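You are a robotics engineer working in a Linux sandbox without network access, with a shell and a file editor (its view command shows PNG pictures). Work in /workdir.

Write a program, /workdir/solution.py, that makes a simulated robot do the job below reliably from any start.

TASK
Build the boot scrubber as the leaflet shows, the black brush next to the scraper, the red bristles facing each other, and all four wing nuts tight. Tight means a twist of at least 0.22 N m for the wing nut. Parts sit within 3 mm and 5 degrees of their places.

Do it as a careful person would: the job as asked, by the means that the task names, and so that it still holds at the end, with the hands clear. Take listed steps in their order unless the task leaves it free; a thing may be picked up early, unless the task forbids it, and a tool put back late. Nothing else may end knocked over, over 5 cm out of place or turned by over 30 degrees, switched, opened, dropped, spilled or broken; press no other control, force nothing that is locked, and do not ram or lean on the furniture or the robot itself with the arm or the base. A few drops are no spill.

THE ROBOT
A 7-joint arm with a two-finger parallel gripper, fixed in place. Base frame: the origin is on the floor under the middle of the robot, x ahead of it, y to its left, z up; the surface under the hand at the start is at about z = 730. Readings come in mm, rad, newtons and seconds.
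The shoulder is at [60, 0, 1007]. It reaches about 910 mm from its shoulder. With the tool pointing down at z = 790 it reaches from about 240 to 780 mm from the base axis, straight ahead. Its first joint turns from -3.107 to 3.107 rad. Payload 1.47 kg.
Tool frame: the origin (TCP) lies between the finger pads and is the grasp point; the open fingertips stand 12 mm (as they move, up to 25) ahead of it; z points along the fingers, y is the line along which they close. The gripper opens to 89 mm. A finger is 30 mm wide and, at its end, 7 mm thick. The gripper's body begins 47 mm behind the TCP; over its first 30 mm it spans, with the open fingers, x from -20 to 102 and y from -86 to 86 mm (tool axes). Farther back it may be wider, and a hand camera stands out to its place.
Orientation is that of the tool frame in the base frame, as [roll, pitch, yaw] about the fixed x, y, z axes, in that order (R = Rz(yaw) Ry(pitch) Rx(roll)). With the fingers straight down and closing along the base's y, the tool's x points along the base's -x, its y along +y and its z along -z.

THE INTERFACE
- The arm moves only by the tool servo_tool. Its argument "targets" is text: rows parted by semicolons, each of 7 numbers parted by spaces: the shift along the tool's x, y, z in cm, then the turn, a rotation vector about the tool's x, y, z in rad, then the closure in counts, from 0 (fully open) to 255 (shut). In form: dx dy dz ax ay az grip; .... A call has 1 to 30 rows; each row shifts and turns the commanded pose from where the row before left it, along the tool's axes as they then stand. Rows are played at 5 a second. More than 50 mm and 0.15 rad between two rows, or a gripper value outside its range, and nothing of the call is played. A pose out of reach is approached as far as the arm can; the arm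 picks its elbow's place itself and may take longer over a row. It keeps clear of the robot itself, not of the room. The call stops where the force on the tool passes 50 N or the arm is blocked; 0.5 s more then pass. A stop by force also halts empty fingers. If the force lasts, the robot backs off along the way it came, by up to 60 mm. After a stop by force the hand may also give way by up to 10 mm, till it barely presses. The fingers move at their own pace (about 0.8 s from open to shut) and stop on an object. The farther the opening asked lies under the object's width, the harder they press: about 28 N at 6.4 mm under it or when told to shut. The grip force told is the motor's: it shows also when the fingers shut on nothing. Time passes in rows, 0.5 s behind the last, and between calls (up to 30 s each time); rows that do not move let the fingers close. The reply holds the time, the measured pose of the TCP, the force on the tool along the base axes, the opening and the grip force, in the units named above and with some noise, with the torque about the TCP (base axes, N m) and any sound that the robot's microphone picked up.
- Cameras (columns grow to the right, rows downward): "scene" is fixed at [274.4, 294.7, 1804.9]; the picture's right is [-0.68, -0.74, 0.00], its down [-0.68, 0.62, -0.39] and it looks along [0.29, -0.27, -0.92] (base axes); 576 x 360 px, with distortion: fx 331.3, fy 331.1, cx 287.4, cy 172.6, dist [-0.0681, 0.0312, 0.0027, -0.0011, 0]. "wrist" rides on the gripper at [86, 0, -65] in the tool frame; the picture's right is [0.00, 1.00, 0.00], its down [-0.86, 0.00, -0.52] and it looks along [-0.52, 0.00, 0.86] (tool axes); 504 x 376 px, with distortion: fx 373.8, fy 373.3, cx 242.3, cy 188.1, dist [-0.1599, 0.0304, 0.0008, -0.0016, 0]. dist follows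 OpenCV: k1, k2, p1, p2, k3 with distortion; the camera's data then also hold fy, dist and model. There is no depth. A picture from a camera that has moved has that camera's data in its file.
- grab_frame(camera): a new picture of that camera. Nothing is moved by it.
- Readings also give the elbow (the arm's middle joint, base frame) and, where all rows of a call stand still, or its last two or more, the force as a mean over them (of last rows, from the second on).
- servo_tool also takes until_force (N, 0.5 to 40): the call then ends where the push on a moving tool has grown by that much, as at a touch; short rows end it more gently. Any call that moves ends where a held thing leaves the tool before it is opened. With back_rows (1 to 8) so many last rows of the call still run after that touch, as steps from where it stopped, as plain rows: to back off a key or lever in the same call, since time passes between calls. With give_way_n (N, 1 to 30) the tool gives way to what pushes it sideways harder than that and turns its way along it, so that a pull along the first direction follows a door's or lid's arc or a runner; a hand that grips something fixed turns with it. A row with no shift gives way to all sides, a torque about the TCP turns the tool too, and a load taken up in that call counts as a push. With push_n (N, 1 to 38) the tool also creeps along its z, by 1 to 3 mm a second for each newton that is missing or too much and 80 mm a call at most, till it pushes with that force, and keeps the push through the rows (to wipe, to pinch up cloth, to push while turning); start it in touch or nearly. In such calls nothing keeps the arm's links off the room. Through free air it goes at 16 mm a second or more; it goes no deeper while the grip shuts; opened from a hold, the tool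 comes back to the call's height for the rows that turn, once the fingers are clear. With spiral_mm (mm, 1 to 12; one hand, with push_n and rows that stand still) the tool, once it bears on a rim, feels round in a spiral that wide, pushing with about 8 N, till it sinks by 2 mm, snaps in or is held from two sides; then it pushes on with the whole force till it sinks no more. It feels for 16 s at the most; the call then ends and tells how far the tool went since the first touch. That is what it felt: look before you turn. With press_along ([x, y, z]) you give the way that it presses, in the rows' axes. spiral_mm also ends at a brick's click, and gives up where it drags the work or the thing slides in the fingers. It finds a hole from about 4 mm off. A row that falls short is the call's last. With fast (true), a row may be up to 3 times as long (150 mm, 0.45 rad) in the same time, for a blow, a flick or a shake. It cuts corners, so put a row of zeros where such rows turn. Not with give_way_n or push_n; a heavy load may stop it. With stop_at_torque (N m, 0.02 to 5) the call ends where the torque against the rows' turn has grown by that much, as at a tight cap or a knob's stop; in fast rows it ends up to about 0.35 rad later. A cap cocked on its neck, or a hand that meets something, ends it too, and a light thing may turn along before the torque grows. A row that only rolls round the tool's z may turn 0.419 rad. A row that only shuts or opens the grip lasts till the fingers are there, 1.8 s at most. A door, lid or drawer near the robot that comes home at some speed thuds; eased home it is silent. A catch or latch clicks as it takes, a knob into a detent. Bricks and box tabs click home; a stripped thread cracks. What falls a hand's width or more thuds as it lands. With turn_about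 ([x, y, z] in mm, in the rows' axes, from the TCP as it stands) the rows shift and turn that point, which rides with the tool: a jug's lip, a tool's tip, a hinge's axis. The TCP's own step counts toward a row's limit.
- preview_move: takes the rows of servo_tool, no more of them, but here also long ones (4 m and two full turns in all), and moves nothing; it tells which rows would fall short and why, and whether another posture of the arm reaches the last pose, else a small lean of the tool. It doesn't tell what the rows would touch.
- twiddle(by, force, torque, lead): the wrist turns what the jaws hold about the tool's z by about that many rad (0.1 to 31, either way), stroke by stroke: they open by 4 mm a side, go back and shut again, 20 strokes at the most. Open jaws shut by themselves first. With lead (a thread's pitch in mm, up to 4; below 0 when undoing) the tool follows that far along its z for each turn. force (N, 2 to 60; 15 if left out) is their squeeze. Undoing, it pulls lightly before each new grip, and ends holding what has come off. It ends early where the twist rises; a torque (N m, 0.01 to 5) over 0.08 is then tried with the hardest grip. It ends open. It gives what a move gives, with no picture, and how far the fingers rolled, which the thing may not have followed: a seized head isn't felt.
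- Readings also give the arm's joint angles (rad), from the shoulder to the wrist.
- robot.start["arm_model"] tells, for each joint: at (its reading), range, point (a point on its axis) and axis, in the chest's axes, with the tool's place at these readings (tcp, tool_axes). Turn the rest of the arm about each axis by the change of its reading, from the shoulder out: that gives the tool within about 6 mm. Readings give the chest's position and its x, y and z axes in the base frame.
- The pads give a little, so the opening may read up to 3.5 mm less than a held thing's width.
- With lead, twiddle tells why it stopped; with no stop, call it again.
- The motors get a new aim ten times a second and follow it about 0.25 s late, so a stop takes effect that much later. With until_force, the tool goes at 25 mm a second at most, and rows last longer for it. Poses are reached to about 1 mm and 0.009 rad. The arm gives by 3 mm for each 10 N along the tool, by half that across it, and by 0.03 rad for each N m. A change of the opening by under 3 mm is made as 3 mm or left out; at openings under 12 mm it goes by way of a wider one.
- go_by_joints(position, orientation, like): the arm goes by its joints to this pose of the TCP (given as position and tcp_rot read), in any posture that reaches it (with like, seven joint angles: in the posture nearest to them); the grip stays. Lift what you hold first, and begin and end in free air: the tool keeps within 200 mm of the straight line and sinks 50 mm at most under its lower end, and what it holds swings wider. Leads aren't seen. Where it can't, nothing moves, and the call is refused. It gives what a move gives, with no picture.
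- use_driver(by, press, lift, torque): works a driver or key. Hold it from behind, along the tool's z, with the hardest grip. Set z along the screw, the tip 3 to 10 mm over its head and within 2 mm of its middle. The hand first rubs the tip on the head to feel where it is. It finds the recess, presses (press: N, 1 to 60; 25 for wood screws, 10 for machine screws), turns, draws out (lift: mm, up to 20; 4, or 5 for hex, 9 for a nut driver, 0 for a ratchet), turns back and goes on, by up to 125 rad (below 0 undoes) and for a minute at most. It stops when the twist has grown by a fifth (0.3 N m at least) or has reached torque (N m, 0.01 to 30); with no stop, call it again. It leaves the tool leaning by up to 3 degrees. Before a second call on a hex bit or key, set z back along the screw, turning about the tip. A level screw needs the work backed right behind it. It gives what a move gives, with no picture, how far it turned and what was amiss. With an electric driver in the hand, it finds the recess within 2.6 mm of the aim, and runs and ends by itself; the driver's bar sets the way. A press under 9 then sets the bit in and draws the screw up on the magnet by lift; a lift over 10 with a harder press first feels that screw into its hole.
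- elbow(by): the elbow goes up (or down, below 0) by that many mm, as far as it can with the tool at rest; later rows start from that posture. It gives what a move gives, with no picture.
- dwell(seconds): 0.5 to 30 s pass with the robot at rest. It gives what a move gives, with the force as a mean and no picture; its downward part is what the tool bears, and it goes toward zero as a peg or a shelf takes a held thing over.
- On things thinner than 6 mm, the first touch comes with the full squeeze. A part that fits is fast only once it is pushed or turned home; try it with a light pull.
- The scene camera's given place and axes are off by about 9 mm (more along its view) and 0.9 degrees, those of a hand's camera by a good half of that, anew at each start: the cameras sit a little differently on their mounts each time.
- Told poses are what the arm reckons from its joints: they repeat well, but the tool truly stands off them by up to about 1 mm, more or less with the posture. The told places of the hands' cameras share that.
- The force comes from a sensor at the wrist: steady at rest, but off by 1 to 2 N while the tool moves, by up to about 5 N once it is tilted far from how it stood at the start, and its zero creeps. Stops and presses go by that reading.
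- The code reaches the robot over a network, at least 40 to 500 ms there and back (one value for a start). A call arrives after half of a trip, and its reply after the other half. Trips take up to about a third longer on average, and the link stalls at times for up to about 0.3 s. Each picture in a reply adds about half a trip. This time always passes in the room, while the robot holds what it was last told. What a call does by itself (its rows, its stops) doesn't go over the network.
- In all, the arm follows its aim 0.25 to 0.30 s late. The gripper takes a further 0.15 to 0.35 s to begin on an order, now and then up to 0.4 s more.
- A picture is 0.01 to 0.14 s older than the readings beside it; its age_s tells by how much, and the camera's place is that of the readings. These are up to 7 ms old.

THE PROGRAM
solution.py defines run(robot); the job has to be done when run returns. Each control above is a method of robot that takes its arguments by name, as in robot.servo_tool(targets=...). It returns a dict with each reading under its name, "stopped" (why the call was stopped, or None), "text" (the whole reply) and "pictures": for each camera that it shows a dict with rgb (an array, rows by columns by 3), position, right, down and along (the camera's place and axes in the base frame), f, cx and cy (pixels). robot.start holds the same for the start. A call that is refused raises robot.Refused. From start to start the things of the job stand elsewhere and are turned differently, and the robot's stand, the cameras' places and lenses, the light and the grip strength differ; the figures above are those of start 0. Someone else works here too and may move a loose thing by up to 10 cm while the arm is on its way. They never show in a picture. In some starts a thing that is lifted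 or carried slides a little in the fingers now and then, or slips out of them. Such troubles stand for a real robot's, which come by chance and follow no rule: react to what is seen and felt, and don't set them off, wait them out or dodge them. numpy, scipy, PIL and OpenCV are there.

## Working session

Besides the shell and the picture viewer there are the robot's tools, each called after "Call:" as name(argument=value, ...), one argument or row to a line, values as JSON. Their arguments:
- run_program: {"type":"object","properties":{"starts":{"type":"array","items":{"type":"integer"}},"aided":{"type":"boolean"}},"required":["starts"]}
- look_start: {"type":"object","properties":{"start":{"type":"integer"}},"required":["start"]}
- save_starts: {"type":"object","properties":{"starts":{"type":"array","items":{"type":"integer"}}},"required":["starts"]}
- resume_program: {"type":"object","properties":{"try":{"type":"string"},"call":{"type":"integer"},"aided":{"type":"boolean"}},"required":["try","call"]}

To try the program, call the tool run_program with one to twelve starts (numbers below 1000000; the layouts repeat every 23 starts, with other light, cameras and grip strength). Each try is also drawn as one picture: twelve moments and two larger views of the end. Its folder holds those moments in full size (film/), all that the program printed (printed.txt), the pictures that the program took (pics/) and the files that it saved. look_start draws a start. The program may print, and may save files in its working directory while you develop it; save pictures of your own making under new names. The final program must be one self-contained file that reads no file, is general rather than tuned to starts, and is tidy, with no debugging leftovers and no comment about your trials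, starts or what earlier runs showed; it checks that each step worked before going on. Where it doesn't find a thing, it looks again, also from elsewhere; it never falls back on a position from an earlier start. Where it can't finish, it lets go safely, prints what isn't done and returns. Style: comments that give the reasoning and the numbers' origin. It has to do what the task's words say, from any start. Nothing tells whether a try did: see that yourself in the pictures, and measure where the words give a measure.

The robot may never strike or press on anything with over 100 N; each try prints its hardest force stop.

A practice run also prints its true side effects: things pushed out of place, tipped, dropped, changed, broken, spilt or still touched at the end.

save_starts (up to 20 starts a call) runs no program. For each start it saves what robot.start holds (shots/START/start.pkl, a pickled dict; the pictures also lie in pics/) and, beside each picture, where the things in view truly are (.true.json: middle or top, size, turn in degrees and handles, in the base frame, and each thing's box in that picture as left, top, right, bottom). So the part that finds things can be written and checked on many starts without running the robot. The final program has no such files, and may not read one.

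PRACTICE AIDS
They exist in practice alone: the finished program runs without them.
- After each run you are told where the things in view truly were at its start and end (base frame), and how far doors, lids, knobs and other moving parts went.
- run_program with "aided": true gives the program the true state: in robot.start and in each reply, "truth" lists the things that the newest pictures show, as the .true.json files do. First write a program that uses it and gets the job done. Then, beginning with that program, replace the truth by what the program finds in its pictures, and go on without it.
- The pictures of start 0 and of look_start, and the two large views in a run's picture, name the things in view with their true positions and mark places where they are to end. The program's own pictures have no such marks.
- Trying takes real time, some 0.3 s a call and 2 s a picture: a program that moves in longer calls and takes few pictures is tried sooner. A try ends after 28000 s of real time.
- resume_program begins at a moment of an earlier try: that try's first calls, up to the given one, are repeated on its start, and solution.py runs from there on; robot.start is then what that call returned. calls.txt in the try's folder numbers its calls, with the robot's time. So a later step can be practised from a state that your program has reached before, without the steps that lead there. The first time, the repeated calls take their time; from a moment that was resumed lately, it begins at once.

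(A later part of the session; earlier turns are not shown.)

```bash
cd /workdir/dev; wc -l *.py; cat build.py; cat p7_job.py
```

```text
    13 build.py
    22 cam0.py
    86 dv.py
    14 e1.py
    13 e2.py
     8 e3.py
    21 e4.py
    11 e5.py
    11 e6.py
     2 ed.py
    76 fitfing.py
    22 fitnut.py
    60 harness.py
    17 kin.py
    16 lg.py
    85 lib0.py
    34 lint.py
    12 mont.py
    32 off.py
   145 p1_geom.py
   216 p2_view.py
   230 p3_parts.py
   385 p4_scene.py
   199 p5_arm.py
   424 p6_plan.py
   659 p7_job.py
    15 see.py
    26 sfm.py
     4 sh.py
     5 short.py
    27 t10.py
    13 t11.py
    21 t12.py
    19 t13.py
    44 t14.py
    35 t15.py
    16 t2.py
    16 t3.py
    11 t4.py
    22 t5.py
    30 t6.py
    23 t7.py
    10 t8.py
    14 t9.py
    16 t_.py
    22 tplan.py
     7 tr.py
    11 truth.py
    15 tsurvey.py
    17 x1.py
     4 x2.py
    15 x3.py
    80 x4.py
    19 x5.py
  3370 total
"""build.py final | dev [RUN CALL] [FILE]"""
import sys,glob,re,base64
mode=sys.argv[1]; a=sys.argv[2:]
src='\n\n'.join(open(f).read().strip('\n')+'\n' for f in sorted(glob.glob('/workdir/dev/p[0-9]_*.py')))
if mode=='final':
    src='\n'.join(l for l in src.split('\n') if not l.rstrip().endswith('#DEV'))
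else:
    src+=open('/workdir/dev/harness.py').read()
    if len(a)>=2:
        r,s=a[0].split('_'); src+="import base64\nSTATE = pickle.loads(base64.b64decode(%r))\n"%base64.b64encode(open(f'/workdir/runs/{r}_start{s}/s{int(a[1]):03d}.pkl','rb').read()); a=a[2:]
    if a: src+='\n'+open(a[0]).read()
compile(src,'solution','exec')
open('/workdir/solution.py','w').write(src); print(len(src.split('\n')),'lines')
# ----------------------------------------------------------------------------------------
# The job
# ----------------------------------------------------------------------------------------
# A nut is turned like a key: the fingers stand 13 mm apart round its wings, clear of the 8 mm stud, so the
# wings have 0.35 rad of play each way. Opened to 47 mm the fingers pass round the wings' 39.
KEY_SLOT, KEY_PLAY, KEY_FREE = 13.0, 0.35, 47.0
# The fingertips' height over a nut's foot: for turning it, and for pinching its wings above the stud's end.
KEY_HEIGHT, PINCH_HEIGHT = 12.5, STUD_TOP - NUT_SEAT + 1.6
# The leaflet's steps: the kind of part, and its seats in the base's frame.
STEPS = [
    (BROWN, [shift(x) @ turn(Z, 90) for x in POCKETS_X[:0:-1]]),
    (BLACK, [shift(POCKETS_X[0]) @ turn(Z, 90)]),
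    (SCRAPER, [shift(SLOT_X) @ turn(Z, 90)]),
    (TUBE, [shift(x, y) for x, y in STUDS]),
    (SIDE, [shift(12, y, BRUSH_SEAT) @ turn(Z, 180 if y > 0 else 0) for y in STUDS_Y]),
    (STRIP, [shift(12, y, STRIP_SEAT) for y in STUDS_Y]),
    (NUT, [shift(x, y, THREAD_START) for x, y in STUDS]),
]
# The height of each long part in its middle, where it is pressed home.
TOPS = {BROWN: BRISTLE_TOP, BLACK: BRISTLE_TOP, SCRAPER: 44.0, SIDE: 34.0, STRIP: 3.0}
# A hole takes its stud from about 1 mm off, and the arm is true to about as much; so these aims are tried in turn.
AIMS = [(0, 0), (-1.2, 0), (1.2, 0), (0, -1.2), (0, 1.2), (-1.2, -1.2), (1.2, 1.2), (-1.2, 1.2), (1.2, -1.2), (-2.4, 0), (2.4, 0)]
HAND_CORNERS = np.vstack([solid.corners for solid in GRIPPER_BODY] + [box((-15, 15), (-52, 52), (0, 24)).corners])


class Hand:
    """Moving about over the kit, and looking at it."""

    def __init__(self, robot):
        self.arm = Arm(robot)
        self.kinematics = self.arm.kinematics
        # Over the tallest thing, a nut on its stud (101 mm), with 12 mm to spare.
        self.safe_height = ROUGH_PLATE_HEIGHT + 113
        self.bench_middle = 0.0
        # What is in the fingers, its pose in the tool frame, its width there, and the pose it was taken from.
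        self.part = self.held = self.width = self.origin = None

    def lowest(self, tool):
        points = HAND_CORNERS if self.part is None else np.vstack([HAND_CORNERS, carry(self.held, self.part.kind.corners)])
        return carry(tool, points)[:, 2].min()

    def raised(self, tool, height):
        """The pose from which all of the hand and its load is above `height`, drawn in as far as the reach needs."""
        return self.kinematics.drawn_in(shift(z=max(0, height - self.lowest(tool))) @ tool)

    def rise(self, height=None):
        goal = self.raised(self.arm.target, height or self.safe_height)
        if goal[2, 3] > self.arm.target[2, 3] + 1:
            self.arm.move(goal)

    def is_clear(self, joints):
        """Whether hand and wrist are above everything on the bench, and not beyond its free stretch."""
        tool, points, _ = self.kinematics.forward(joints)
        aside = abs(np.r_[carry(tool, HAND_CORNERS)[:, 1], points[5:, 1]] - self.bench_middle).max()
        return min(self.lowest(tool), points[5:, 2].min() - WRIST_RADIUS) > self.safe_height - 6 and aside < HALF_BENCH + 15

    def get_ready(self):
        """From any posture, bring the elbow up and the hand well over everything."""
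        ready = shift(480, 0, self.safe_height + 140) @ pointing(0)
        self.rise(self.safe_height + 80)
        self.arm.swing_to(ready, self.kinematics.solve(ready))

    def cross_to(self, goal):
        """Up, and over everything to above the goal."""
        posture = self.kinematics.solve(goal)
        if posture is None:
            raise Trouble("the place is out of reach")
        if not self.swing_over(goal, posture):
            self.get_ready()
            if not self.swing_over(goal, posture):
                raise Trouble("no clear way was found")

    def swing_over(self, goal, posture):
        """Take the lowest way that is clear all along; False if there is none."""
        arm, solve = self.arm, self.kinematics.solve
        for extra in (0, 20, 45, 80, 130):
            start, end = (self.raised(T, self.safe_height + extra) for T in (arm.target, goal))
            first, last = solve(start, arm.joints), solve(end, posture)
            first = arm.joints if first is None else first
            if last is None or not all(map(self.is_clear, np.linspace(first, last, 16))):
                continue
            self.rise(self.safe_height + extra)
            if abs(last - first).max() < 0.3 and not arm.adrift:
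                arm.move(end)
                return True
            # A long swing that is refused may still be made in parts.
            if arm.swing_to(end, last) or all(arm.swing_to(self.kinematics.forward(joints)[0], joints)
                                              for joints in np.linspace(first, last, 4)[1:]):
                return True
            arm.adrift = False
        return False

    def picture(self):
        view = self.arm.picture()
        if self.part is not None:
            view.load = [(solid, view.tool @ self.held) for solid in self.part.kind.solids]
        return view

    def bearing(self, point):
        return np.degrees(np.arctan2(point[1], point[0] - self.kinematics.shoulder[0]))

    def look_at(self, point, distance, turned=0, tilts=(25, 31, 15, 40, 5)):
        """A picture with the point in its middle; `turned` is the camera's bearing, from pointing away from the robot."""
        for more, aside, tilt in itertools.product((0, 30, 60), (turned, turned / 2, 0, 35, -35), tilts):
            tool = pointing(self.bearing(point) + aside, tilt)
            tool = placed(tool, point - carry(tool @ self.arm.mount, (distance + more) * Z))
            joints = self.kinematics.solve(tool) if self.lowest(tool) > self.safe_height - 4 else None
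            if joints is not None and self.is_clear(joints):
                self.cross_to(tool)
                return self.picture()
        return None

    def look_round(self, point, distance, bearings, **options):
        self.arm.set_opening(FULLY_OPEN if self.part is None else 0)
        views = [view for view in (self.look_at(point, distance, turned, **options) for turned in bearings) if view]
        if not views:
            raise Trouble("the camera cannot be brought there")
        return views


class Job(Hand):
    """The leaflet's steps, each with its checks and its ways of starting over."""

    def __init__(self, robot):
        super().__init__(robot)
        LOG['arm'] = self.arm  #DEV
        self.scene, self.base_in_doubt = None, False
        self.intended, self.failed = [], []    # the tool's pose in the grasp that is under way, and in those that went wrong

    # -- Finding the base and the parts --

    def find_base(self):
        arm = self.arm
        self.get_ready()
        for x, y in ((640, 0), (640, 220), (640, -220), (480, 0), (480, 250), (480, -250)):
            views = self.look_round(np.array([x, y, ROUGH_PLATE_HEIGHT]), 370, (0,), tilts=(31, 20, 40))
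            arm.balance = colour_balance(views[0])
            views[0].set_balance(arm.balance)
            for base in plates_in(views[0])[:2]:
                # From several sides, so that the camera's place and the base's can be told apart.
                views += self.look_round(base[:3, 3], 290, (100, -100, -30), tilts=(10, 20, 31))
                arm.check_told_mount(views)
                fingers = [finger_bodies(view.tool, view.opening) for view in views]
                _, base = calibrate(views, base)
                # The studs stand off the plate's middle, and so tell which way round it is.
                turns = [placed(turn(Z, heading(base) + yaw), base[:3, 3]) for yaw in (0, 90, 180, 270)]
                arm.mount, base = calibrate(views, max(turns, key=lambda T: contrast([STUD_ENDS], T, views, fingers)[0]))
                value, _ = contrast([PLATE_OUTLINE], base, views, fingers)
                log('base', base[:3, 3], heading(base), value, 'mount', six(step_between(USUAL_MOUNT, arm.mount)))  #DEV
                if value > 0.65:
                    self.scene, self.safe_height, self.bench_middle = Scene(base), base[2, 3] + 113, base[1, 3]
                    pickle.dump((arm.mount, arm.balance, base), open('calibration.pkl', 'wb')); pickle.dump(arm.told_mount, open('told.pkl', 'wb'))  #DEV
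                    return views
        raise Trouble("the base was not found")

    def check_base(self):
        """After a bump, see where the base is. True if it has moved."""
        before = self.scene.base
        if self.base_in_doubt:
            self.scene.follow_base(self.look_round(self.scene.base[:3, 3], 330, (0, 80, -80)))
            log('   base checked', self.scene.base_rating[0], six(self.scene.base_rating[1]))  #DEV
            self.base_in_doubt = False
        return self.scene.base is not before

    def take_in(self, views, least=CONVINCING):
        self.scene.forget_what_has_gone(views)
        known = list(self.scene.parts)  #DEV
        self.scene.search(views, least)
        for p in self.scene.parts:  #DEV
            if p not in known: log('   found', desc(p), p.value, true_of(p, views[-1]))  #DEV
        note(views[-1], self.scene.parts)  #DEV

    def look_over(self, x, y, distance=340, turned=0):
        """A picture of a place given in the board's frame."""
        self.arm.set_opening(FULLY_OPEN)
        return self.look_at(carry(self.scene.board, (x, y, BOARD_TOP)), distance, turned, tilts=(31, 40, 20, 10, 0))

    def survey(self, earlier):
        views = [self.look_over(x, y) for x, y in ((50, 280), (-170, 280), (-170, -280), (50, -280))]
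        self.take_in(earlier + [view for view in views if view])

    def search_for(self, kind):
        """Look round where it was last seen, then all over the table, and again from other sides."""
        grid = [(x, y) for y in (-280, 0, 280, 430, -430) for x in (50, -150, -300)]
        last = self.scene.last_seen.get(kind)
        if last is not None:
            last = carry(inverse(self.scene.board), last)[:2]
            grid = [last] + sorted(grid, key=lambda spot: np.linalg.norm(spot - last))
        earlier = []
        for turned, least in ((0, CONVINCING), (70, 0.6), (-70, STILL_THERE)):
            for x, y in grid:
                view = self.look_over(x, y, 300, turned)
                if view:
                    earlier = earlier[-1:] + [view]
                    self.take_in(earlier, least)
                if self.scene.loose(kind):
                    return
        raise GiveUp(f"no loose {kind.name} was found")

    # -- Taking a part --

    def close_in(self, part, seats):
        """Bring the open fingers over a part, look at it from there, and return the plan that still holds."""
        arm, scene, views = self.arm, self.scene, []
        if part.kind.small or part.tries > 1:
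            views = self.look_round(part.middle, 245, ((0,), (60, -60), (-100, 0), (100, 0))[(part.tries - 1) % 4])
        elif part.kind in (BROWN, BLACK):    # from straight above only one ragged end shows, so first look broadside
            views = self.look_round(part.middle, 245, ((heading(part.T) - self.bearing(part.middle)) % 180 - 90,))
        for _ in range(5):
            if views:
                if not scene.confirm(part, views[-2:]):
                    log('   not confirmed', views[-1].n, desc(part), part.value, true_of(part, views[-1])); note(views[-1], [part])  #DEV
                    scene.forget(part)
                    self.take_in(views[-1:])
                    raise Trouble("it is not where it was")
                log('   seen', views[-1].n, desc(part), part.value, true_of(part, views[-1]))  #DEV
                self.take_in(views[-1:])
            plan = Planner(scene, self.kinematics, part, arm.target, self.failed).plan(seats)
            if plan is None:
                raise Trouble("the hand cannot get at it")
            if isinstance(plan, Shove):
                if len(views) > 1:
                    return plan
                views += self.look_round(part.middle, 245, (60,))
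                continue
            grasp = plan.grasp
            self.intended = [grasp.tool]
            above = self.raised(grasp.tool, carry(part.T, part.kind.corners)[:, 2].max() + 15)
            arm.set_opening(grasp.opening)
            off = step_between(arm.target, above)
            if views and np.linalg.norm(off[:3]) < 15 and np.linalg.norm(off[3:]) < 0.4:
                if np.linalg.norm(off * (1, 1, 0, 30, 30, 30)) > 3:
                    arm.move(above)
                log('   plan', 'final' if plan.final else 'stage', attitude(grasp.tool), 'w', grasp.width, grasp.opening, 'cost', grasp.cost, 'grounded' * bool(grasp.grounded), 'rough' * bool(grasp.rough), '->', plan.goal[:3, 3], attitude(plan.goal @ inverse(part.T) @ grasp.tool))  #DEV
                return plan
            self.cross_to(above)
            arm.move(above)
            views.append(self.picture())
        raise Trouble("its pose would not settle")

    def descend(self, tool, opening):
        arm = self.arm
        if abs(arm.opening - opening) > 3:
            arm.grip(opening)
        if arm.feel(tool, 6, 5) and arm.tool[2, 3] > tool[2, 3] + 3:
            raise Trouble("the fingers met something")

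    def push(self, part, shove):
        arm = self.arm
        log('   shove', attitude(shove.tool), shove.tool[:3, 3], shove.way)  #DEV
< truncated lines 319-439 >
...e it, so the touch is light.
        for aim in 0.6 * np.array(AIMS):    # it passes from about 0.6 mm off
            arm.feel(shift(*aim, 4) @ level, 6, 4)
            arm.feel(shift(*aim, -5) @ level, 3)
            log('   shoulder', aim, arm.tool[2, 3] - height, 'f', arm.force, 't', arm.torque * 100, 'stopped' * bool(arm.stopped))  #DEV
            if arm.tool[2, 3] < height - 3.5:
                return

    def build_in(self, goal):
        """Lower the held part into a seat, and return its pose there."""
        arm, scene, kind, as_taken = self.arm, self.scene, self.part.kind, self.held
        seat, way = inverse(scene.base) @ goal, scene.base[2, 3] + ENTRY[kind] - carry(goal, kind.corners)[:, 2].min()
        aims = iter(AIMS)
        for count in range(len(AIMS) if kind in (SIDE, STRIP) else 5):
            if self.check_base():
                aims = iter(AIMS)
            goal, planner = scene.base @ seat, Planner(scene, self.kinematics, self.part, arm.target)
            self.cross_to(shift(z=way) @ goal @ inverse(self.held))
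            view = self.picture()
            in_doubt = not self.measure_in_hand(view) and (count > 3 or self.has_turned())
            if in_doubt or not planner.can_build_in(self.held, self.width, goal, spare=0):
                break
            if count == 0 and scene.base_has_moved(view):
                log('   base has moved')  #DEV
                self.base_in_doubt = True
                continue
            seated = shift(*next(aims)) @ goal @ inverse(self.held)
            arm.move(shift(z=way + 15) @ seated)
            if self.enter(seated, way):
                if kind in (TUBE, SIDE):
                    self.pass_shoulder(seated[2, 3] + way - STUD_TOP + SHOULDER)
                # A slide in the fingers is not always seen rightly, so the hand feels on as far as it would have without.
                depth = min(T[2, 3] + planner.drop(T, self.width) for T in (seated, goal @ inverse(as_taken)))
                if arm.tool[2, 3] > depth + 2:
                    arm.feel(shift(z=depth + 1 - arm.target[2, 3]) @ arm.target, 14, 4)
                log('   lowered', (arm.tool - seated)[:3, 3], 'drop', depth - seated[2, 3], 'f', arm.force, 'stopped' * bool(arm.stopped))  #DEV
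                return goal
        self.base_in_doubt = True
        raise Trouble("it would not go in")

    def press_on(self, point, top, force):
        """Press with shut fingers from the height `top` down to a point; returns how far above it they were stopped."""
        arm = self.arm
        self.rise(top + 14)
        tool = arm.target
        tip = np.r_[carry(tool, fingertip(0) * Z)[:2], finger_points(tool, 0)[:, 2].min()]
        tool = self.raised(pose(point - tip) @ tool, 0)
        arm.rows([0] + arm.steps_to(shift(z=top - point[2] + 10) @ tool, 30))
        if arm.opening > 3:
            raise Trouble("the fingers closed on something")
        arm.feel(shift(z=-12) @ tool, force, 2.5)
        return arm.tool[2, 3] - tool[2, 3]

    def is_seated(self, part, goal):
        """Whether a part that was let go sits in its place: a long one is pressed home and felt, a tube is looked at."""
        kind = part.kind
        if kind is TUBE:
            self.rise()
            for turned in (0, 70, -70):
                view = self.look_at(carry(goal, kind.middle), 230, turned) if turned else self.picture()
                blockers = view and self.scene.blockers(kind, goal, [view], part)
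                T = view and fit(kind.features, goal, [view], blockers, FLAT / (8, 8, 1, 1, 1, 8), pose(goal[:3, 3]), (2, 0.6))
                log('   seated?', view and (view.n, contrast(kind.features, T, [view], blockers), (T - goal)[:3, 3]))  #DEV
                if view and contrast(kind.features, T, [view], blockers)[0] > 0.4 and np.linalg.norm((T - goal)[:3, 3]) < 3:
                    return True
            return False
        # A part on two studs may have wedged askew, high on them; a firm press on its higher end frees it.
        top = max(carry(T, kind.corners)[:, 2].max() for T in (part.T, goal))
        for along in (0, 40, -40, 0) if kind in (SIDE, STRIP) else (0,):
            excess = self.press_on(carry(goal, (along, 0, TOPS[kind])), top, 18 if along else 10)
            log('   pressed', along, excess, 'f', self.arm.force)  #DEV
            if excess < -2:
                return False
            if along == 0 and excess < 3:    # the arm gives by 1 mm of these
                return True
        return False

    # -- Turning the nuts --

    def key_pose(self, tool, nut, height):
        """The pose nearest to `tool` with the fingertips so high on a nut, as upright over it as the reach allows."""
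        tips = nut.T[:3, 3] + height * Z
        away = unit((tips - self.kinematics.shoulder) * (1, 1, 0))
        for lean in np.radians(np.arange(0, 12, 0.5)):
            rotation = rotation_of(swing(tool[:3, 2], unit(away * np.tan(lean) - Z))) @ tool[:3, :3]
            key = pose(tips, rotation) @ shift(z=-fingertip(KEY_SLOT))
            if self.kinematics.stretch(key) < STRETCH - 2:
                break
        return key

    def steps_to_key(self, nut, height):
        return self.arm.steps_to(self.key_pose(self.arm.target, nut, height), 5, eased=False)

    def tighten(self, nut, idle_force, idle_torque):
        """Pinch the wings and turn on in small steps. Returns the twist measured at rest; 0 if the hold was bad."""
        arm = self.arm

        def twist():
            return (idle_torque - arm.torque) @ arm.tool[:3, 2]

        # Fingers that pinch the stud instead would feel its friction as a twist, so they are set higher then.
        for higher in (0, 1, 2):
            arm.rows([KEY_SLOT] * bool(higher) + self.steps_to_key(nut, PINCH_HEIGHT + higher) + [0, STILL])
            log('     pinch', higher, arm.joints[6], twist(), 'w', arm.opening, arm.squeeze)  #DEV
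            if arm.opening < 6 or twist() >= TIGHT:
                break
        else:
            return 0.0
        while twist() < TIGHT and arm.opening > 1.5 and arm.joints[6] < 2.85:
            arm.rows(rolling(0.12 if twist() < 0.22 else 0.06) + [STILL] * 2)
            log('     twist', arm.joints[6], twist(), 'w', arm.opening, arm.squeeze, 'f', arm.force)  #DEV
            if np.linalg.norm((arm.force - idle_force)[:2]) > 9:    # it has only one wing, and would drag the base
                return 0.0
        return twist() if arm.opening > 1.5 else 0.0

    def turn_nut(self, nut, snug):
        """With the open fingers round a nut, turn it down in half turns till it is snug, and then tight."""
        arm, idle = self.arm, (self.arm.force, self.arm.torque)
        seat = self.scene.base[2, 3] + NUT_SEAT
        # The thread is 5.6 turns long. Each stroke ends at 1.6 rad of the last joint, which leaves 1.2 to tighten with.
        for _ in range(17):
            if snug:
                if nut.T[2, 3] < seat + 4:    # the count of turns is rough
                    nut.T[2, 3] = seat
                nut.twist = self.tighten(nut, *idle)
                if nut.tight or arm.opening < 1.5:
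                    break
            back = rolling(-np.pi - KEY_PLAY) if arm.joints[6] > 1.0 else []
            arm.rows([KEY_FREE if back else KEY_SLOT] + self.steps_to_key(nut, KEY_HEIGHT) + back + [KEY_SLOT])
            start = arm.joints[6]
            snug = not arm.rows(rolling(1.6 - start), stop_at_torque=0.1)
            log('     stroke', start, arm.joints[6], 'z', nut.T[2, 3] - seat, 'f', arm.force, 'tz', arm.torque[2] * 100, 'w', arm.opening, 'stopped' * snug)  #DEV
            nut.T[2, 3] = max(seat, nut.T[2, 3] - PITCH * max(0, arm.joints[6] - start - KEY_PLAY) / (2 * np.pi))
            if snug:
                arm.rows(rolling(-0.25))    # the fingers come square to the wings
        log('   tight' if nut.tight else '   NOT TIGHT', 'z', nut.T[2, 3] - seat)  #DEV
        nut.T = placed(turn(Z, heading(arm.tool)), nut.T[:3, 3])
        nut.run_down = nut.tight
        arm.grip(KEY_FREE)
        if not nut.tight:
            self.base_in_doubt = True
            raise Trouble("the nut did not get tight")

    def revisit(self, nut):
        """Look at a nut on its stud, and go on turning it from where it is."""
        arm, scene = self.arm, self.scene
        self.check_base()
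        views = []
        for turned in (0, 80, -80):
            views += self.look_round(nut.middle, 215, (turned,))
            if scene.follow_nut(nut, views):
                break
        else:
            scene.forget(nut)
            raise Trouble("the nut is not on its stud")
        log('   nut seen', views[-1].n, desc(nut), nut.value, 'z', nut.T[2, 3] - scene.base[2, 3] - NUT_SEAT, true_of(nut, views[-1]))  #DEV
        snug = nut.run_down or nut.T[2, 3] < scene.base[2, 3] + NUT_SEAT + 4
        if snug:
            nut.T[2, 3] = scene.base[2, 3] + NUT_SEAT
        keys = [self.key_pose(pointing(heading(nut.T) + half), nut, PINCH_HEIGHT if snug else KEY_HEIGHT) for half in (0, 180)]
        key = min(keys, key=lambda T: abs((heading(T) - self.bearing(T[:3, 3]) + 150) % 360 - 180))
        arm.set_opening(KEY_FREE)
        self.cross_to(key)
        self.descend(key, KEY_FREE)
        self.turn_nut(nut, snug)

    # -- The steps in their order --

    def attempt(self, kind, seats):
        """One go at bringing a part nearer to being built in."""
        scene = self.scene
        if scene.slack_nuts():
            return self.revisit(scene.slack_nuts()[0])
        self.check_base()
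        seats = self.empty(kind, seats)
        if not scene.loose(kind):
            self.search_for(kind)
        # What stands goes first, and what is near the robot before what lies behind it.
        part = min(scene.loose(kind), key=lambda p: (p.tries, lean_of(p) > 35, np.linalg.norm(p.middle[:2])))
        log('fetch', desc(part), 'call', LOG['call'])  #DEV
        part.tries += 1
        plan = self.close_in(part, seats)
        if isinstance(plan, Shove):
            return self.push(part, plan)
        self.take(part, plan.grasp)
        goal = plan.goal
        if not plan.final:
            self.put_down(goal)
            part.tries = 0
            if part.kind is not FLAT_SCRAPER:
                return
            self.scoop_up(part)
            goal = next(Planner(scene, self.kinematics, part, self.arm.target).ways_in(self.held, self.width, seats), seats[0])
        goal = self.build_in(goal)
        self.let_go()
        if kind is not NUT and not self.is_seated(part, goal):
            self.base_in_doubt = True
            raise Trouble("it does not sit in its place")
        part.T, part.built_in = goal, True
        if kind is NUT:
            self.turn_nut(part, snug=False)

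    def empty(self, kind, seats):
        filled = [part.middle for part in self.scene.parts if part.kind is kind and part.built_in]
        seats = [self.scene.base @ seat for seat in seats]
        return [seat for seat in seats if all(np.linalg.norm((carry(seat, kind.middle) - middle)[:2]) > 20 for middle in filled)]

    def lay_aside(self):
        """Put the held part down on a free spot, or else back. The scraper only stands where it came from."""
        part = self.part
        self.rise()
        part.T = self.arm.tool @ self.held
        planner = Planner(self.scene, self.kinematics, part, self.arm.target)
        spots = [] if part.kind is SCRAPER else planner.free_spots()
        goals = (goal for leans in planner.leans(False) for goal in planner.ways_down(self.held, self.width, spots, leans))
        self.put_down(next(goals, self.origin))

    def recover(self):
        """Free the hand after a step has gone wrong."""
        arm = self.arm
        for _ in range(3):
            try:
                if self.part is not None:
                    arm.grip(0)
                    if arm.opening > 1.5:
                        return self.lay_aside()
                    self.part.T = arm.tool @ self.held
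                    self.scene.forget(self.part)
                    self.part = None
                if arm.closure == 255:
                    arm.grip(arm.opening + RELEASE)
                return self.rise()
            except Trouble as trouble:
                log('TROUBLE in recover', trouble)  #DEV
                arm.rows(arm.steps_to(shift(z=15) @ arm.target, 10))
        if self.part is not None:
            arm.feel(shift(z=-200) @ arm.target, 4, 4)
            self.let_go()

    def persist(self, task, is_done, action, tries):
        """Repeat an action, clearing up after each mishap, till its aim is reached."""
        for _ in range(tries):
            if is_done():
                return
            if self.scene: checkpoint(self)  #DEV
            self.intended = []
            try:
                action()
            except (Trouble, ValueError) as trouble:    # a fit that has nothing to go by raises the latter
                log('TROUBLE', trouble, traceback.format_exc() * (not isinstance(trouble, Trouble)))  #DEV
                print(f"Starting over on {task}: {trouble}.")
                self.failed += self.intended
                self.recover()
        if not is_done():
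            raise GiveUp(f"{task} failed too often")

    def carry_out(self, kind, seats):
        # A nut that lies on its head takes three goes when all is well; the rest are for mishaps.
        self.persist(f"building in a {kind.name}", lambda: not self.empty(kind, seats) and not self.scene.slack_nuts(),
                     lambda: self.attempt(kind, seats), 12 * len(seats) + 5)

    def build(self):
        self.persist("finding the base", lambda: self.scene, lambda: self.survey(self.find_base()), 3)
        for kind, seats in STEPS:
            self.carry_out(kind, seats)
        # Each nut is tried once more: its neighbour may have drawn the strip down since.
        for part in self.scene.parts:
            part.twist = 0.0
        self.carry_out(*STEPS[-1])


def run(robot):
    robot = Spy(robot)  #DEV
    job = Job(robot)
    restore(job)  #DEV
    try:
        job.build()
        twists = ", ".join(f"{part.twist:.2f}" for part in job.scene.parts if part.kind is NUT)
        print(f"The boot scrubber is built. Its wing nuts hold {twists} N m.")
    except Exception as reason:    # whatever went wrong, what is held has to be put down
        log(traceback.format_exc())  #DEV
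        parts = job.scene.parts if job.scene else []
        built = [part.kind for part in parts if part.built_in and (part.tight or part.kind is not NUT)]
        left = [f"{kind.count - built.count(kind)} x {kind.name}" for kind, _ in STEPS if built.count(kind) < kind.count]
        print(f"Not finished: {reason}. Not built in: {', '.join(left) or 'nothing'}.")
    finally:  #DEV
        log('end', time.time() - LOG['t0'])  #DEV
    job.recover()
    job.arm.rows(job.arm.steps_to(job.raised(job.arm.target, job.safe_height + 60), 45))
```

```bash
cd /workdir/runs/047_start3021; ls | head -80; tail -60 printed.txt
```

```text
calibration.pkl
calls.txt
film
film.png
log.txt
n008.pkl
n009.pkl
n010.pkl
n011.pkl
n012.pkl
n013.pkl
n014.pkl
n015.pkl
n016.pkl
n018.pkl
n019.pkl
n020.pkl
n021.pkl
n022.pkl
n023.pkl
n024.pkl
n025.pkl
n026.pkl
n027.pkl
n028.pkl
n030.pkl
n031.pkl
n032.pkl
n034.pkl
n035.pkl
n036.pkl
n037.pkl
n038.pkl
n039.pkl
n041.pkl
n042.pkl
n043.pkl
n044.pkl
n045.pkl
n046.pkl
n048.pkl
n049.pkl
n050.pkl
n051.pkl
n052.pkl
n053.pkl
n054.pkl
n056.pkl
n057.pkl
n058.pkl
n059.pkl
n060.pkl
pics
printed.txt
s017.pkl
s034.pkl
s052.pkl
s065.pkl
s084.pkl
s102.pkl
s119.pkl
s139.pkl
s158.pkl
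s176.pkl
s198.pkl
s216.pkl
s236.pkl
s254.pkl
s269.pkl
s292.pkl
s301.pkl
s322.pkl
solution.py
told.pkl
trace.txt
v001.pkl
v002.pkl
v003.pkl
v004.pkl
v005.pkl
Starting over on building in a clamp strip: a move was stopped (stopped in row 5: the held thing left the tool; the commanded pose is now the measured one).
Starting over on building in a clamp strip: the hand cannot get at it.
Not finished: can't multiply sequence by non-int of type 'numpy.bool'. Not built in: 1 x clamp strip, 4 x wing nut.
```

```bash
cd /workdir/dev; cat harness.py; sed -n 218,345p p7_job.py
```

```text
# ---- development harness ----
import pickle, time, traceback
np.set_printoptions(precision=1, suppress=True, linewidth=200)
LOG = {'n': 0, 'f': None, 'arm': None, 't0': time.time()}
def log(*a):
    if LOG['f'] is None: LOG['f'] = open('log.txt', 'w')
    arm = LOG['arm']
    print('%6.1f' % (arm.clock if arm else 0), *[round(float(x), 2) if isinstance(x, (float, np.floating)) else x for x in a], file=LOG['f'], flush=True)
def keep(view):
    LOG['n'] += 1; view.n = LOG['n']
    pickle.dump(dict(picture=LOG['pic'], opening=view.opening, mount=view.mount, balance=LOG['arm'].balance if LOG['arm'] else np.ones(3), truth=LOG['truth']), open('v%03d.pkl' % LOG['n'], 'wb'))
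    view.truth = LOG['truth']
def note(view, parts, held=False):
    pickle.dump([(kname(p.kind), p.T, held) for p in parts], open('n%03d.pkl' % view.n, 'wb'))
def kname(k): return k.name + ('' if k is k.proper else '/%.0f' % (np.degrees(np.arctan2(k.proper_pose[2, 1], k.proper_pose[2, 2])) % 360))
def desc(p):
    t = np.degrees(np.arccos(np.clip(p.T[2, 2], -1, 1)))
    return f"{kname(p.kind)} {p.middle.round(1)} yaw {heading(p.T):.0f} tilt {t:.0f} xz {np.degrees(np.arcsin(np.clip(p.T[2, 0], -1, 1))):.0f}"
def true_of(p, view):
    L = [t for t in (view.truth or []) if p.kind.name in t['name']]
    if not L: return ''
    t = min(L, key=lambda t: np.linalg.norm(t['centre'] - p.middle))
    return f"| true {t['centre']} yaw {t['yaw']} tilt {t['tilt']}"
def six(step): return np.r_[step[:3], np.degrees(step[3:])].round(1)
class Spy:
    def __init__(s, robot):
        s.robot = robot; s.start = robot.start; s.Refused = robot.Refused; s.n = 0
        if STATE:
            s.n = STATE['call']; LOG['call'] = s.n
        LOG['start'] = {k: v for k, v in s.start.items() if k not in ('pictures', 'truth')}; LOG['last'] = LOG['start']
    def __getattr__(s, name):
        def call(**k):
            r = getattr(s.robot, name)(**k)
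            s.n += 1; LOG['call'] = s.n
            if name == 'grab_frame': LOG['pic'] = r['pictures'][k['camera']]; LOG['truth'] = r.get('truth')
            else:
                LOG['last'] = {a: r[a] for a in ('position', 'tcp_rot', 'joint angles', 'grip_width', 'wrist_force', 'wrist_torque', 'gripper_force', 'stopped', 'clock')}
                extra = [l for l in r['text'].split('\n') if l.split(':')[0] in ('sound', 'heard', 'the tool went since the first touch') or 'thud' in l or 'crack' in l]
                with open('trace.txt', 'a') as f:
                    print(s.n, r['clock'], name, k['targets'].count(';') + 1 if 'targets' in k else '', {a: b for a, b in k.items() if a not in ('targets', 'like', 'position', 'orientation')}, r['position'], 'f', r['wrist_force'], 't', r['wrist_torque'], 'w', r['grip_width'], r['gripper_force'], 'q', np.round(r['joint angles'], 2).tolist(), (r['stopped'] or '')[:70], extra, file=f)
                if extra and 'touch' not in extra[0]: log('SOUND', extra)
            return r
        return call
def attitude(T): return 'yaw %.0f tilt %.0f roll %.0f' % (heading(T), np.degrees(np.arcsin(T[2, 0])), np.degrees(np.arcsin(T[2, 1])))
STATE = None
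def checkpoint(job):
    a, S = job.arm, job.scene
    pickle.dump(dict(call=LOG['call'], n=LOG['n'], start=LOG['start'], last=LOG['last'], base=S.base, board=S.board, safe=job.safe_height,
                     parts=[dict(p.__dict__, kind=kname(p.kind)) for p in S.parts], arm={k: getattr(a, k) for k in ('told_mount', 'mount', 'balance', 'offsets', 'closure', 'aim')}), open('s%03d.pkl' % LOG['call'], 'wb'))
def restore(job):
    if not STATE: return
    job.arm.__dict__.update(STATE['arm']); job.scene = Scene(STATE['base']); job.scene.board = STATE.get('board', STATE['base']); job.safe_height = STATE['safe']; job.bench_middle = job.scene.board[1, 3]; LOG['n'] = STATE['n']
    for d in STATE['parts']:
        p = Part(None, None); p.__dict__.update(d); p.kind = next(k for k in KINDS if kname(k) == d['kind']); job.scene.parts.append(p)
    pickle.dump((job.arm.mount, job.arm.balance, job.scene.base), open('calibration.pkl', 'wb')); pickle.dump(job.arm.told_mount, open('told.pkl', 'wb'))
def log_hand(job, view, held):
    H = job.held if held is None else held; p = Part(job.part.kind, view.tool @ H); note(view, [p], True)
    d = six(np.r_[(H - job.held)[:3, 3], vector_of(H[:3, :3] @ job.held[:3, :3].T)])
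    log('   in hand', view.n, 'DOUBT' * (held is None), d[[0, 2, 4]], np.array(getattr(view, 'rating', ())).round(2).tolist(), 'w', job.arm.opening, desc(p), true_of(p, view))
            plan = Planner(scene, self.kinematics, part, arm.target, self.failed).plan(seats)
            if plan is None:
                raise Trouble("the hand cannot get at it")
            if isinstance(plan, Shove):
                if len(views) > 1:
                    return plan
                views += self.look_round(part.middle, 245, (60,))
                continue
            grasp = plan.grasp
            self.intended = [grasp.tool]
            above = self.raised(grasp.tool, carry(part.T, part.kind.corners)[:, 2].max() + 15)
            arm.set_opening(grasp.opening)
            off = step_between(arm.target, above)
            if views and np.linalg.norm(off[:3]) < 15 and np.linalg.norm(off[3:]) < 0.4:
                if np.linalg.norm(off * (1, 1, 0, 30, 30, 30)) > 3:
                    arm.move(above)
                log('   plan', 'final' if plan.final else 'stage', attitude(grasp.tool), 'w', grasp.width, grasp.opening, 'cost', grasp.cost, 'grounded' * bool(grasp.grounded), 'rough' * bool(grasp.rough), '->', plan.goal[:3, 3], attitude(plan.goal @ inverse(part.T) @ grasp.tool))  #DEV
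                return plan
            self.cross_to(above)
            arm.move(above)
            views.append(self.picture())
        raise Trouble("its pose would not settle")

    def descend(self, tool, opening):
        arm = self.arm
        if abs(arm.opening - opening) > 3:
            arm.grip(opening)
        if arm.feel(tool, 6, 5) and arm.tool[2, 3] > tool[2, 3] + 3:
            raise Trouble("the fingers met something")

    def push(self, part, shove):
        arm = self.arm
        log('   shove', attitude(shove.tool), shove.tool[:3, 3], shove.way)  #DEV
        arm.set_opening(0)
        self.cross_to(shove.tool)
        arm.move(self.raised(shove.tool, carry(part.T, part.kind.corners)[:, 2].max() + 15))
        self.descend(shove.tool, 0)
        arm.feel(pose(shove.way) @ shove.tool, 7, 2.5)
        log('     pushed', (arm.tool - shove.tool)[:3, 3], arm.force, arm.stopped)  #DEV
        part.T = shove.result
        arm.move(pose(-8 * unit(shove.way)) @ arm.target)
        self.rise()

    def close_on(self, width, tolerance):
        self.arm.grip(0)
        if self.arm.opening < 1.5 or abs(self.arm.opening - width) > tolerance:
            raise Trouble(f"the fingers closed to {self.arm.opening:.1f} mm")

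    def take(self, part, grasp):
        arm = self.arm
        self.descend(shift(z=5 if grasp.grounded else 0) @ grasp.tool, grasp.opening)
        if grasp.grounded:
            arm.feel(shift(z=-5) @ grasp.tool, 3)
        self.close_on(grasp.width, 20 if grasp.rough else 2 if grasp.width < 5 else 3.5)
        log('   grip', arm.opening, 'off', six(step_between(grasp.tool, arm.tool))[:3], 'f', arm.force)  #DEV
        # Closing centres the part between the pads; in the other two directions it stays where it was.
        held = as_held(part, grasp.tool)
        held[:3, 3] -= step_between(grasp.tool, arm.tool)[:3] * (1, 0, 1)
        self.part, self.held, self.width, self.origin = part, held, arm.opening, part.T
        if grasp.rough:    # it may settle in the fingers with a jerk as it leaves the ground, so that is done slowly
            arm.feel(self.raised(shift(z=20) @ arm.target, 0), 15, 3)

    def has_turned(self):
        """Whether the held part has gone into the fingers another way, so that they have closed further."""
        return self.arm.opening < self.width - min(4, self.width / 2)

    def measure_in_hand(self, view):
        """Follow a slide of the held part; False if the picture leaves its pose in doubt."""
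        if self.arm.opening < 1.5:
            raise Trouble("it has slipped out")
        held = None if self.has_turned() else pose_in_hand(self.part.kind, self.held, view)
        log_hand(self, view, held)  #DEV
        if held is not None:
            self.held = held
        return held is not None

    def let_go(self):
        self.part.T = self.arm.tool @ self.held
        self.arm.grip(self.arm.opening + RELEASE)
        self.part = None

    # -- Putting it down, or building it in --

    def put_down(self, goal):
        arm, part = self.arm, self.part
        self.cross_to(goal @ inverse(self.held))
        leeway = 22 if self.measure_in_hand(self.picture()) else 22 + part.kind.radius / 2    # it may hang lower than it did
        tool = goal @ inverse(self.held)
        arm.move(self.raised(shift(z=leeway) @ tool, 0))
        if not arm.feel(shift(z=4) @ tool, 4, 4):
            arm.feel(shift(z=-8) @ tool, 3)
        log('   put down dz', arm.tool[2, 3] - tool[2, 3], arm.stopped is not None)  #DEV
        self.let_go()
        if part.kind in FALLEN_BRUSHES:    # it leans on the lower finger, and topples as that is drawn out
            arm.move(arm.target @ shift(z=-40), 8)
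            self.scene.forget(part)
        self.rise()
        if part.kind.small and lean_of(part) < 45:
            part.T = (self.scene.resting_poses(part.kind, stood_up(part)) + [part.T])[0]

    def scoop_up(self, part):
        """Take the scraper by its faces from where it overhangs the brushes."""
        arm = self.arm
        self.scene.confirm(part, self.look_round(part.middle, 245, (0,)))
        log('   lies', desc(part), part.value)  #DEV
        way = part.kind is FLAT_SCRAPER and Planner(self.scene, self.kinematics, part, arm.target).scoop(part.T)
        if not way:
            raise Trouble("the hand cannot get under it")
        (behind, under, last), leaning = way
        arm.set_opening(SCOOP_OPENING)
        self.cross_to(behind)
        arm.move(self.raised(behind, part.T[2, 3] + 15))
        for tool in (behind, under):
            self.descend(tool, SCOOP_OPENING)
        arm.feel(last, 6, 3)
        self.close_on(4, 2)
        log('   scooped', arm.opening, 'f', arm.force)  #DEV
        part.kind, part.T = SCRAPER, leaning
        held = shift(z=6) @ inverse(last) @ leaning    # it slides down the finger by about so much as that lifts it
        self.part, self.held, self.width, self.origin = part, held, arm.opening, leaning

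    def enter(self, seated, way):
        """Lower the part from over its seat till it is guided. `seated` is the tool's pose at the end, `way` mm under that."""
        arm, kind = self.arm, self.part.kind
        mouth = shift(z=way) @ seated

        def is_in():    # told by the reading: far out, the arm gives by a millimetre a newton before a touch ends a move
            return arm.tool[2, 3] < mouth[2, 3] - 3.5
```

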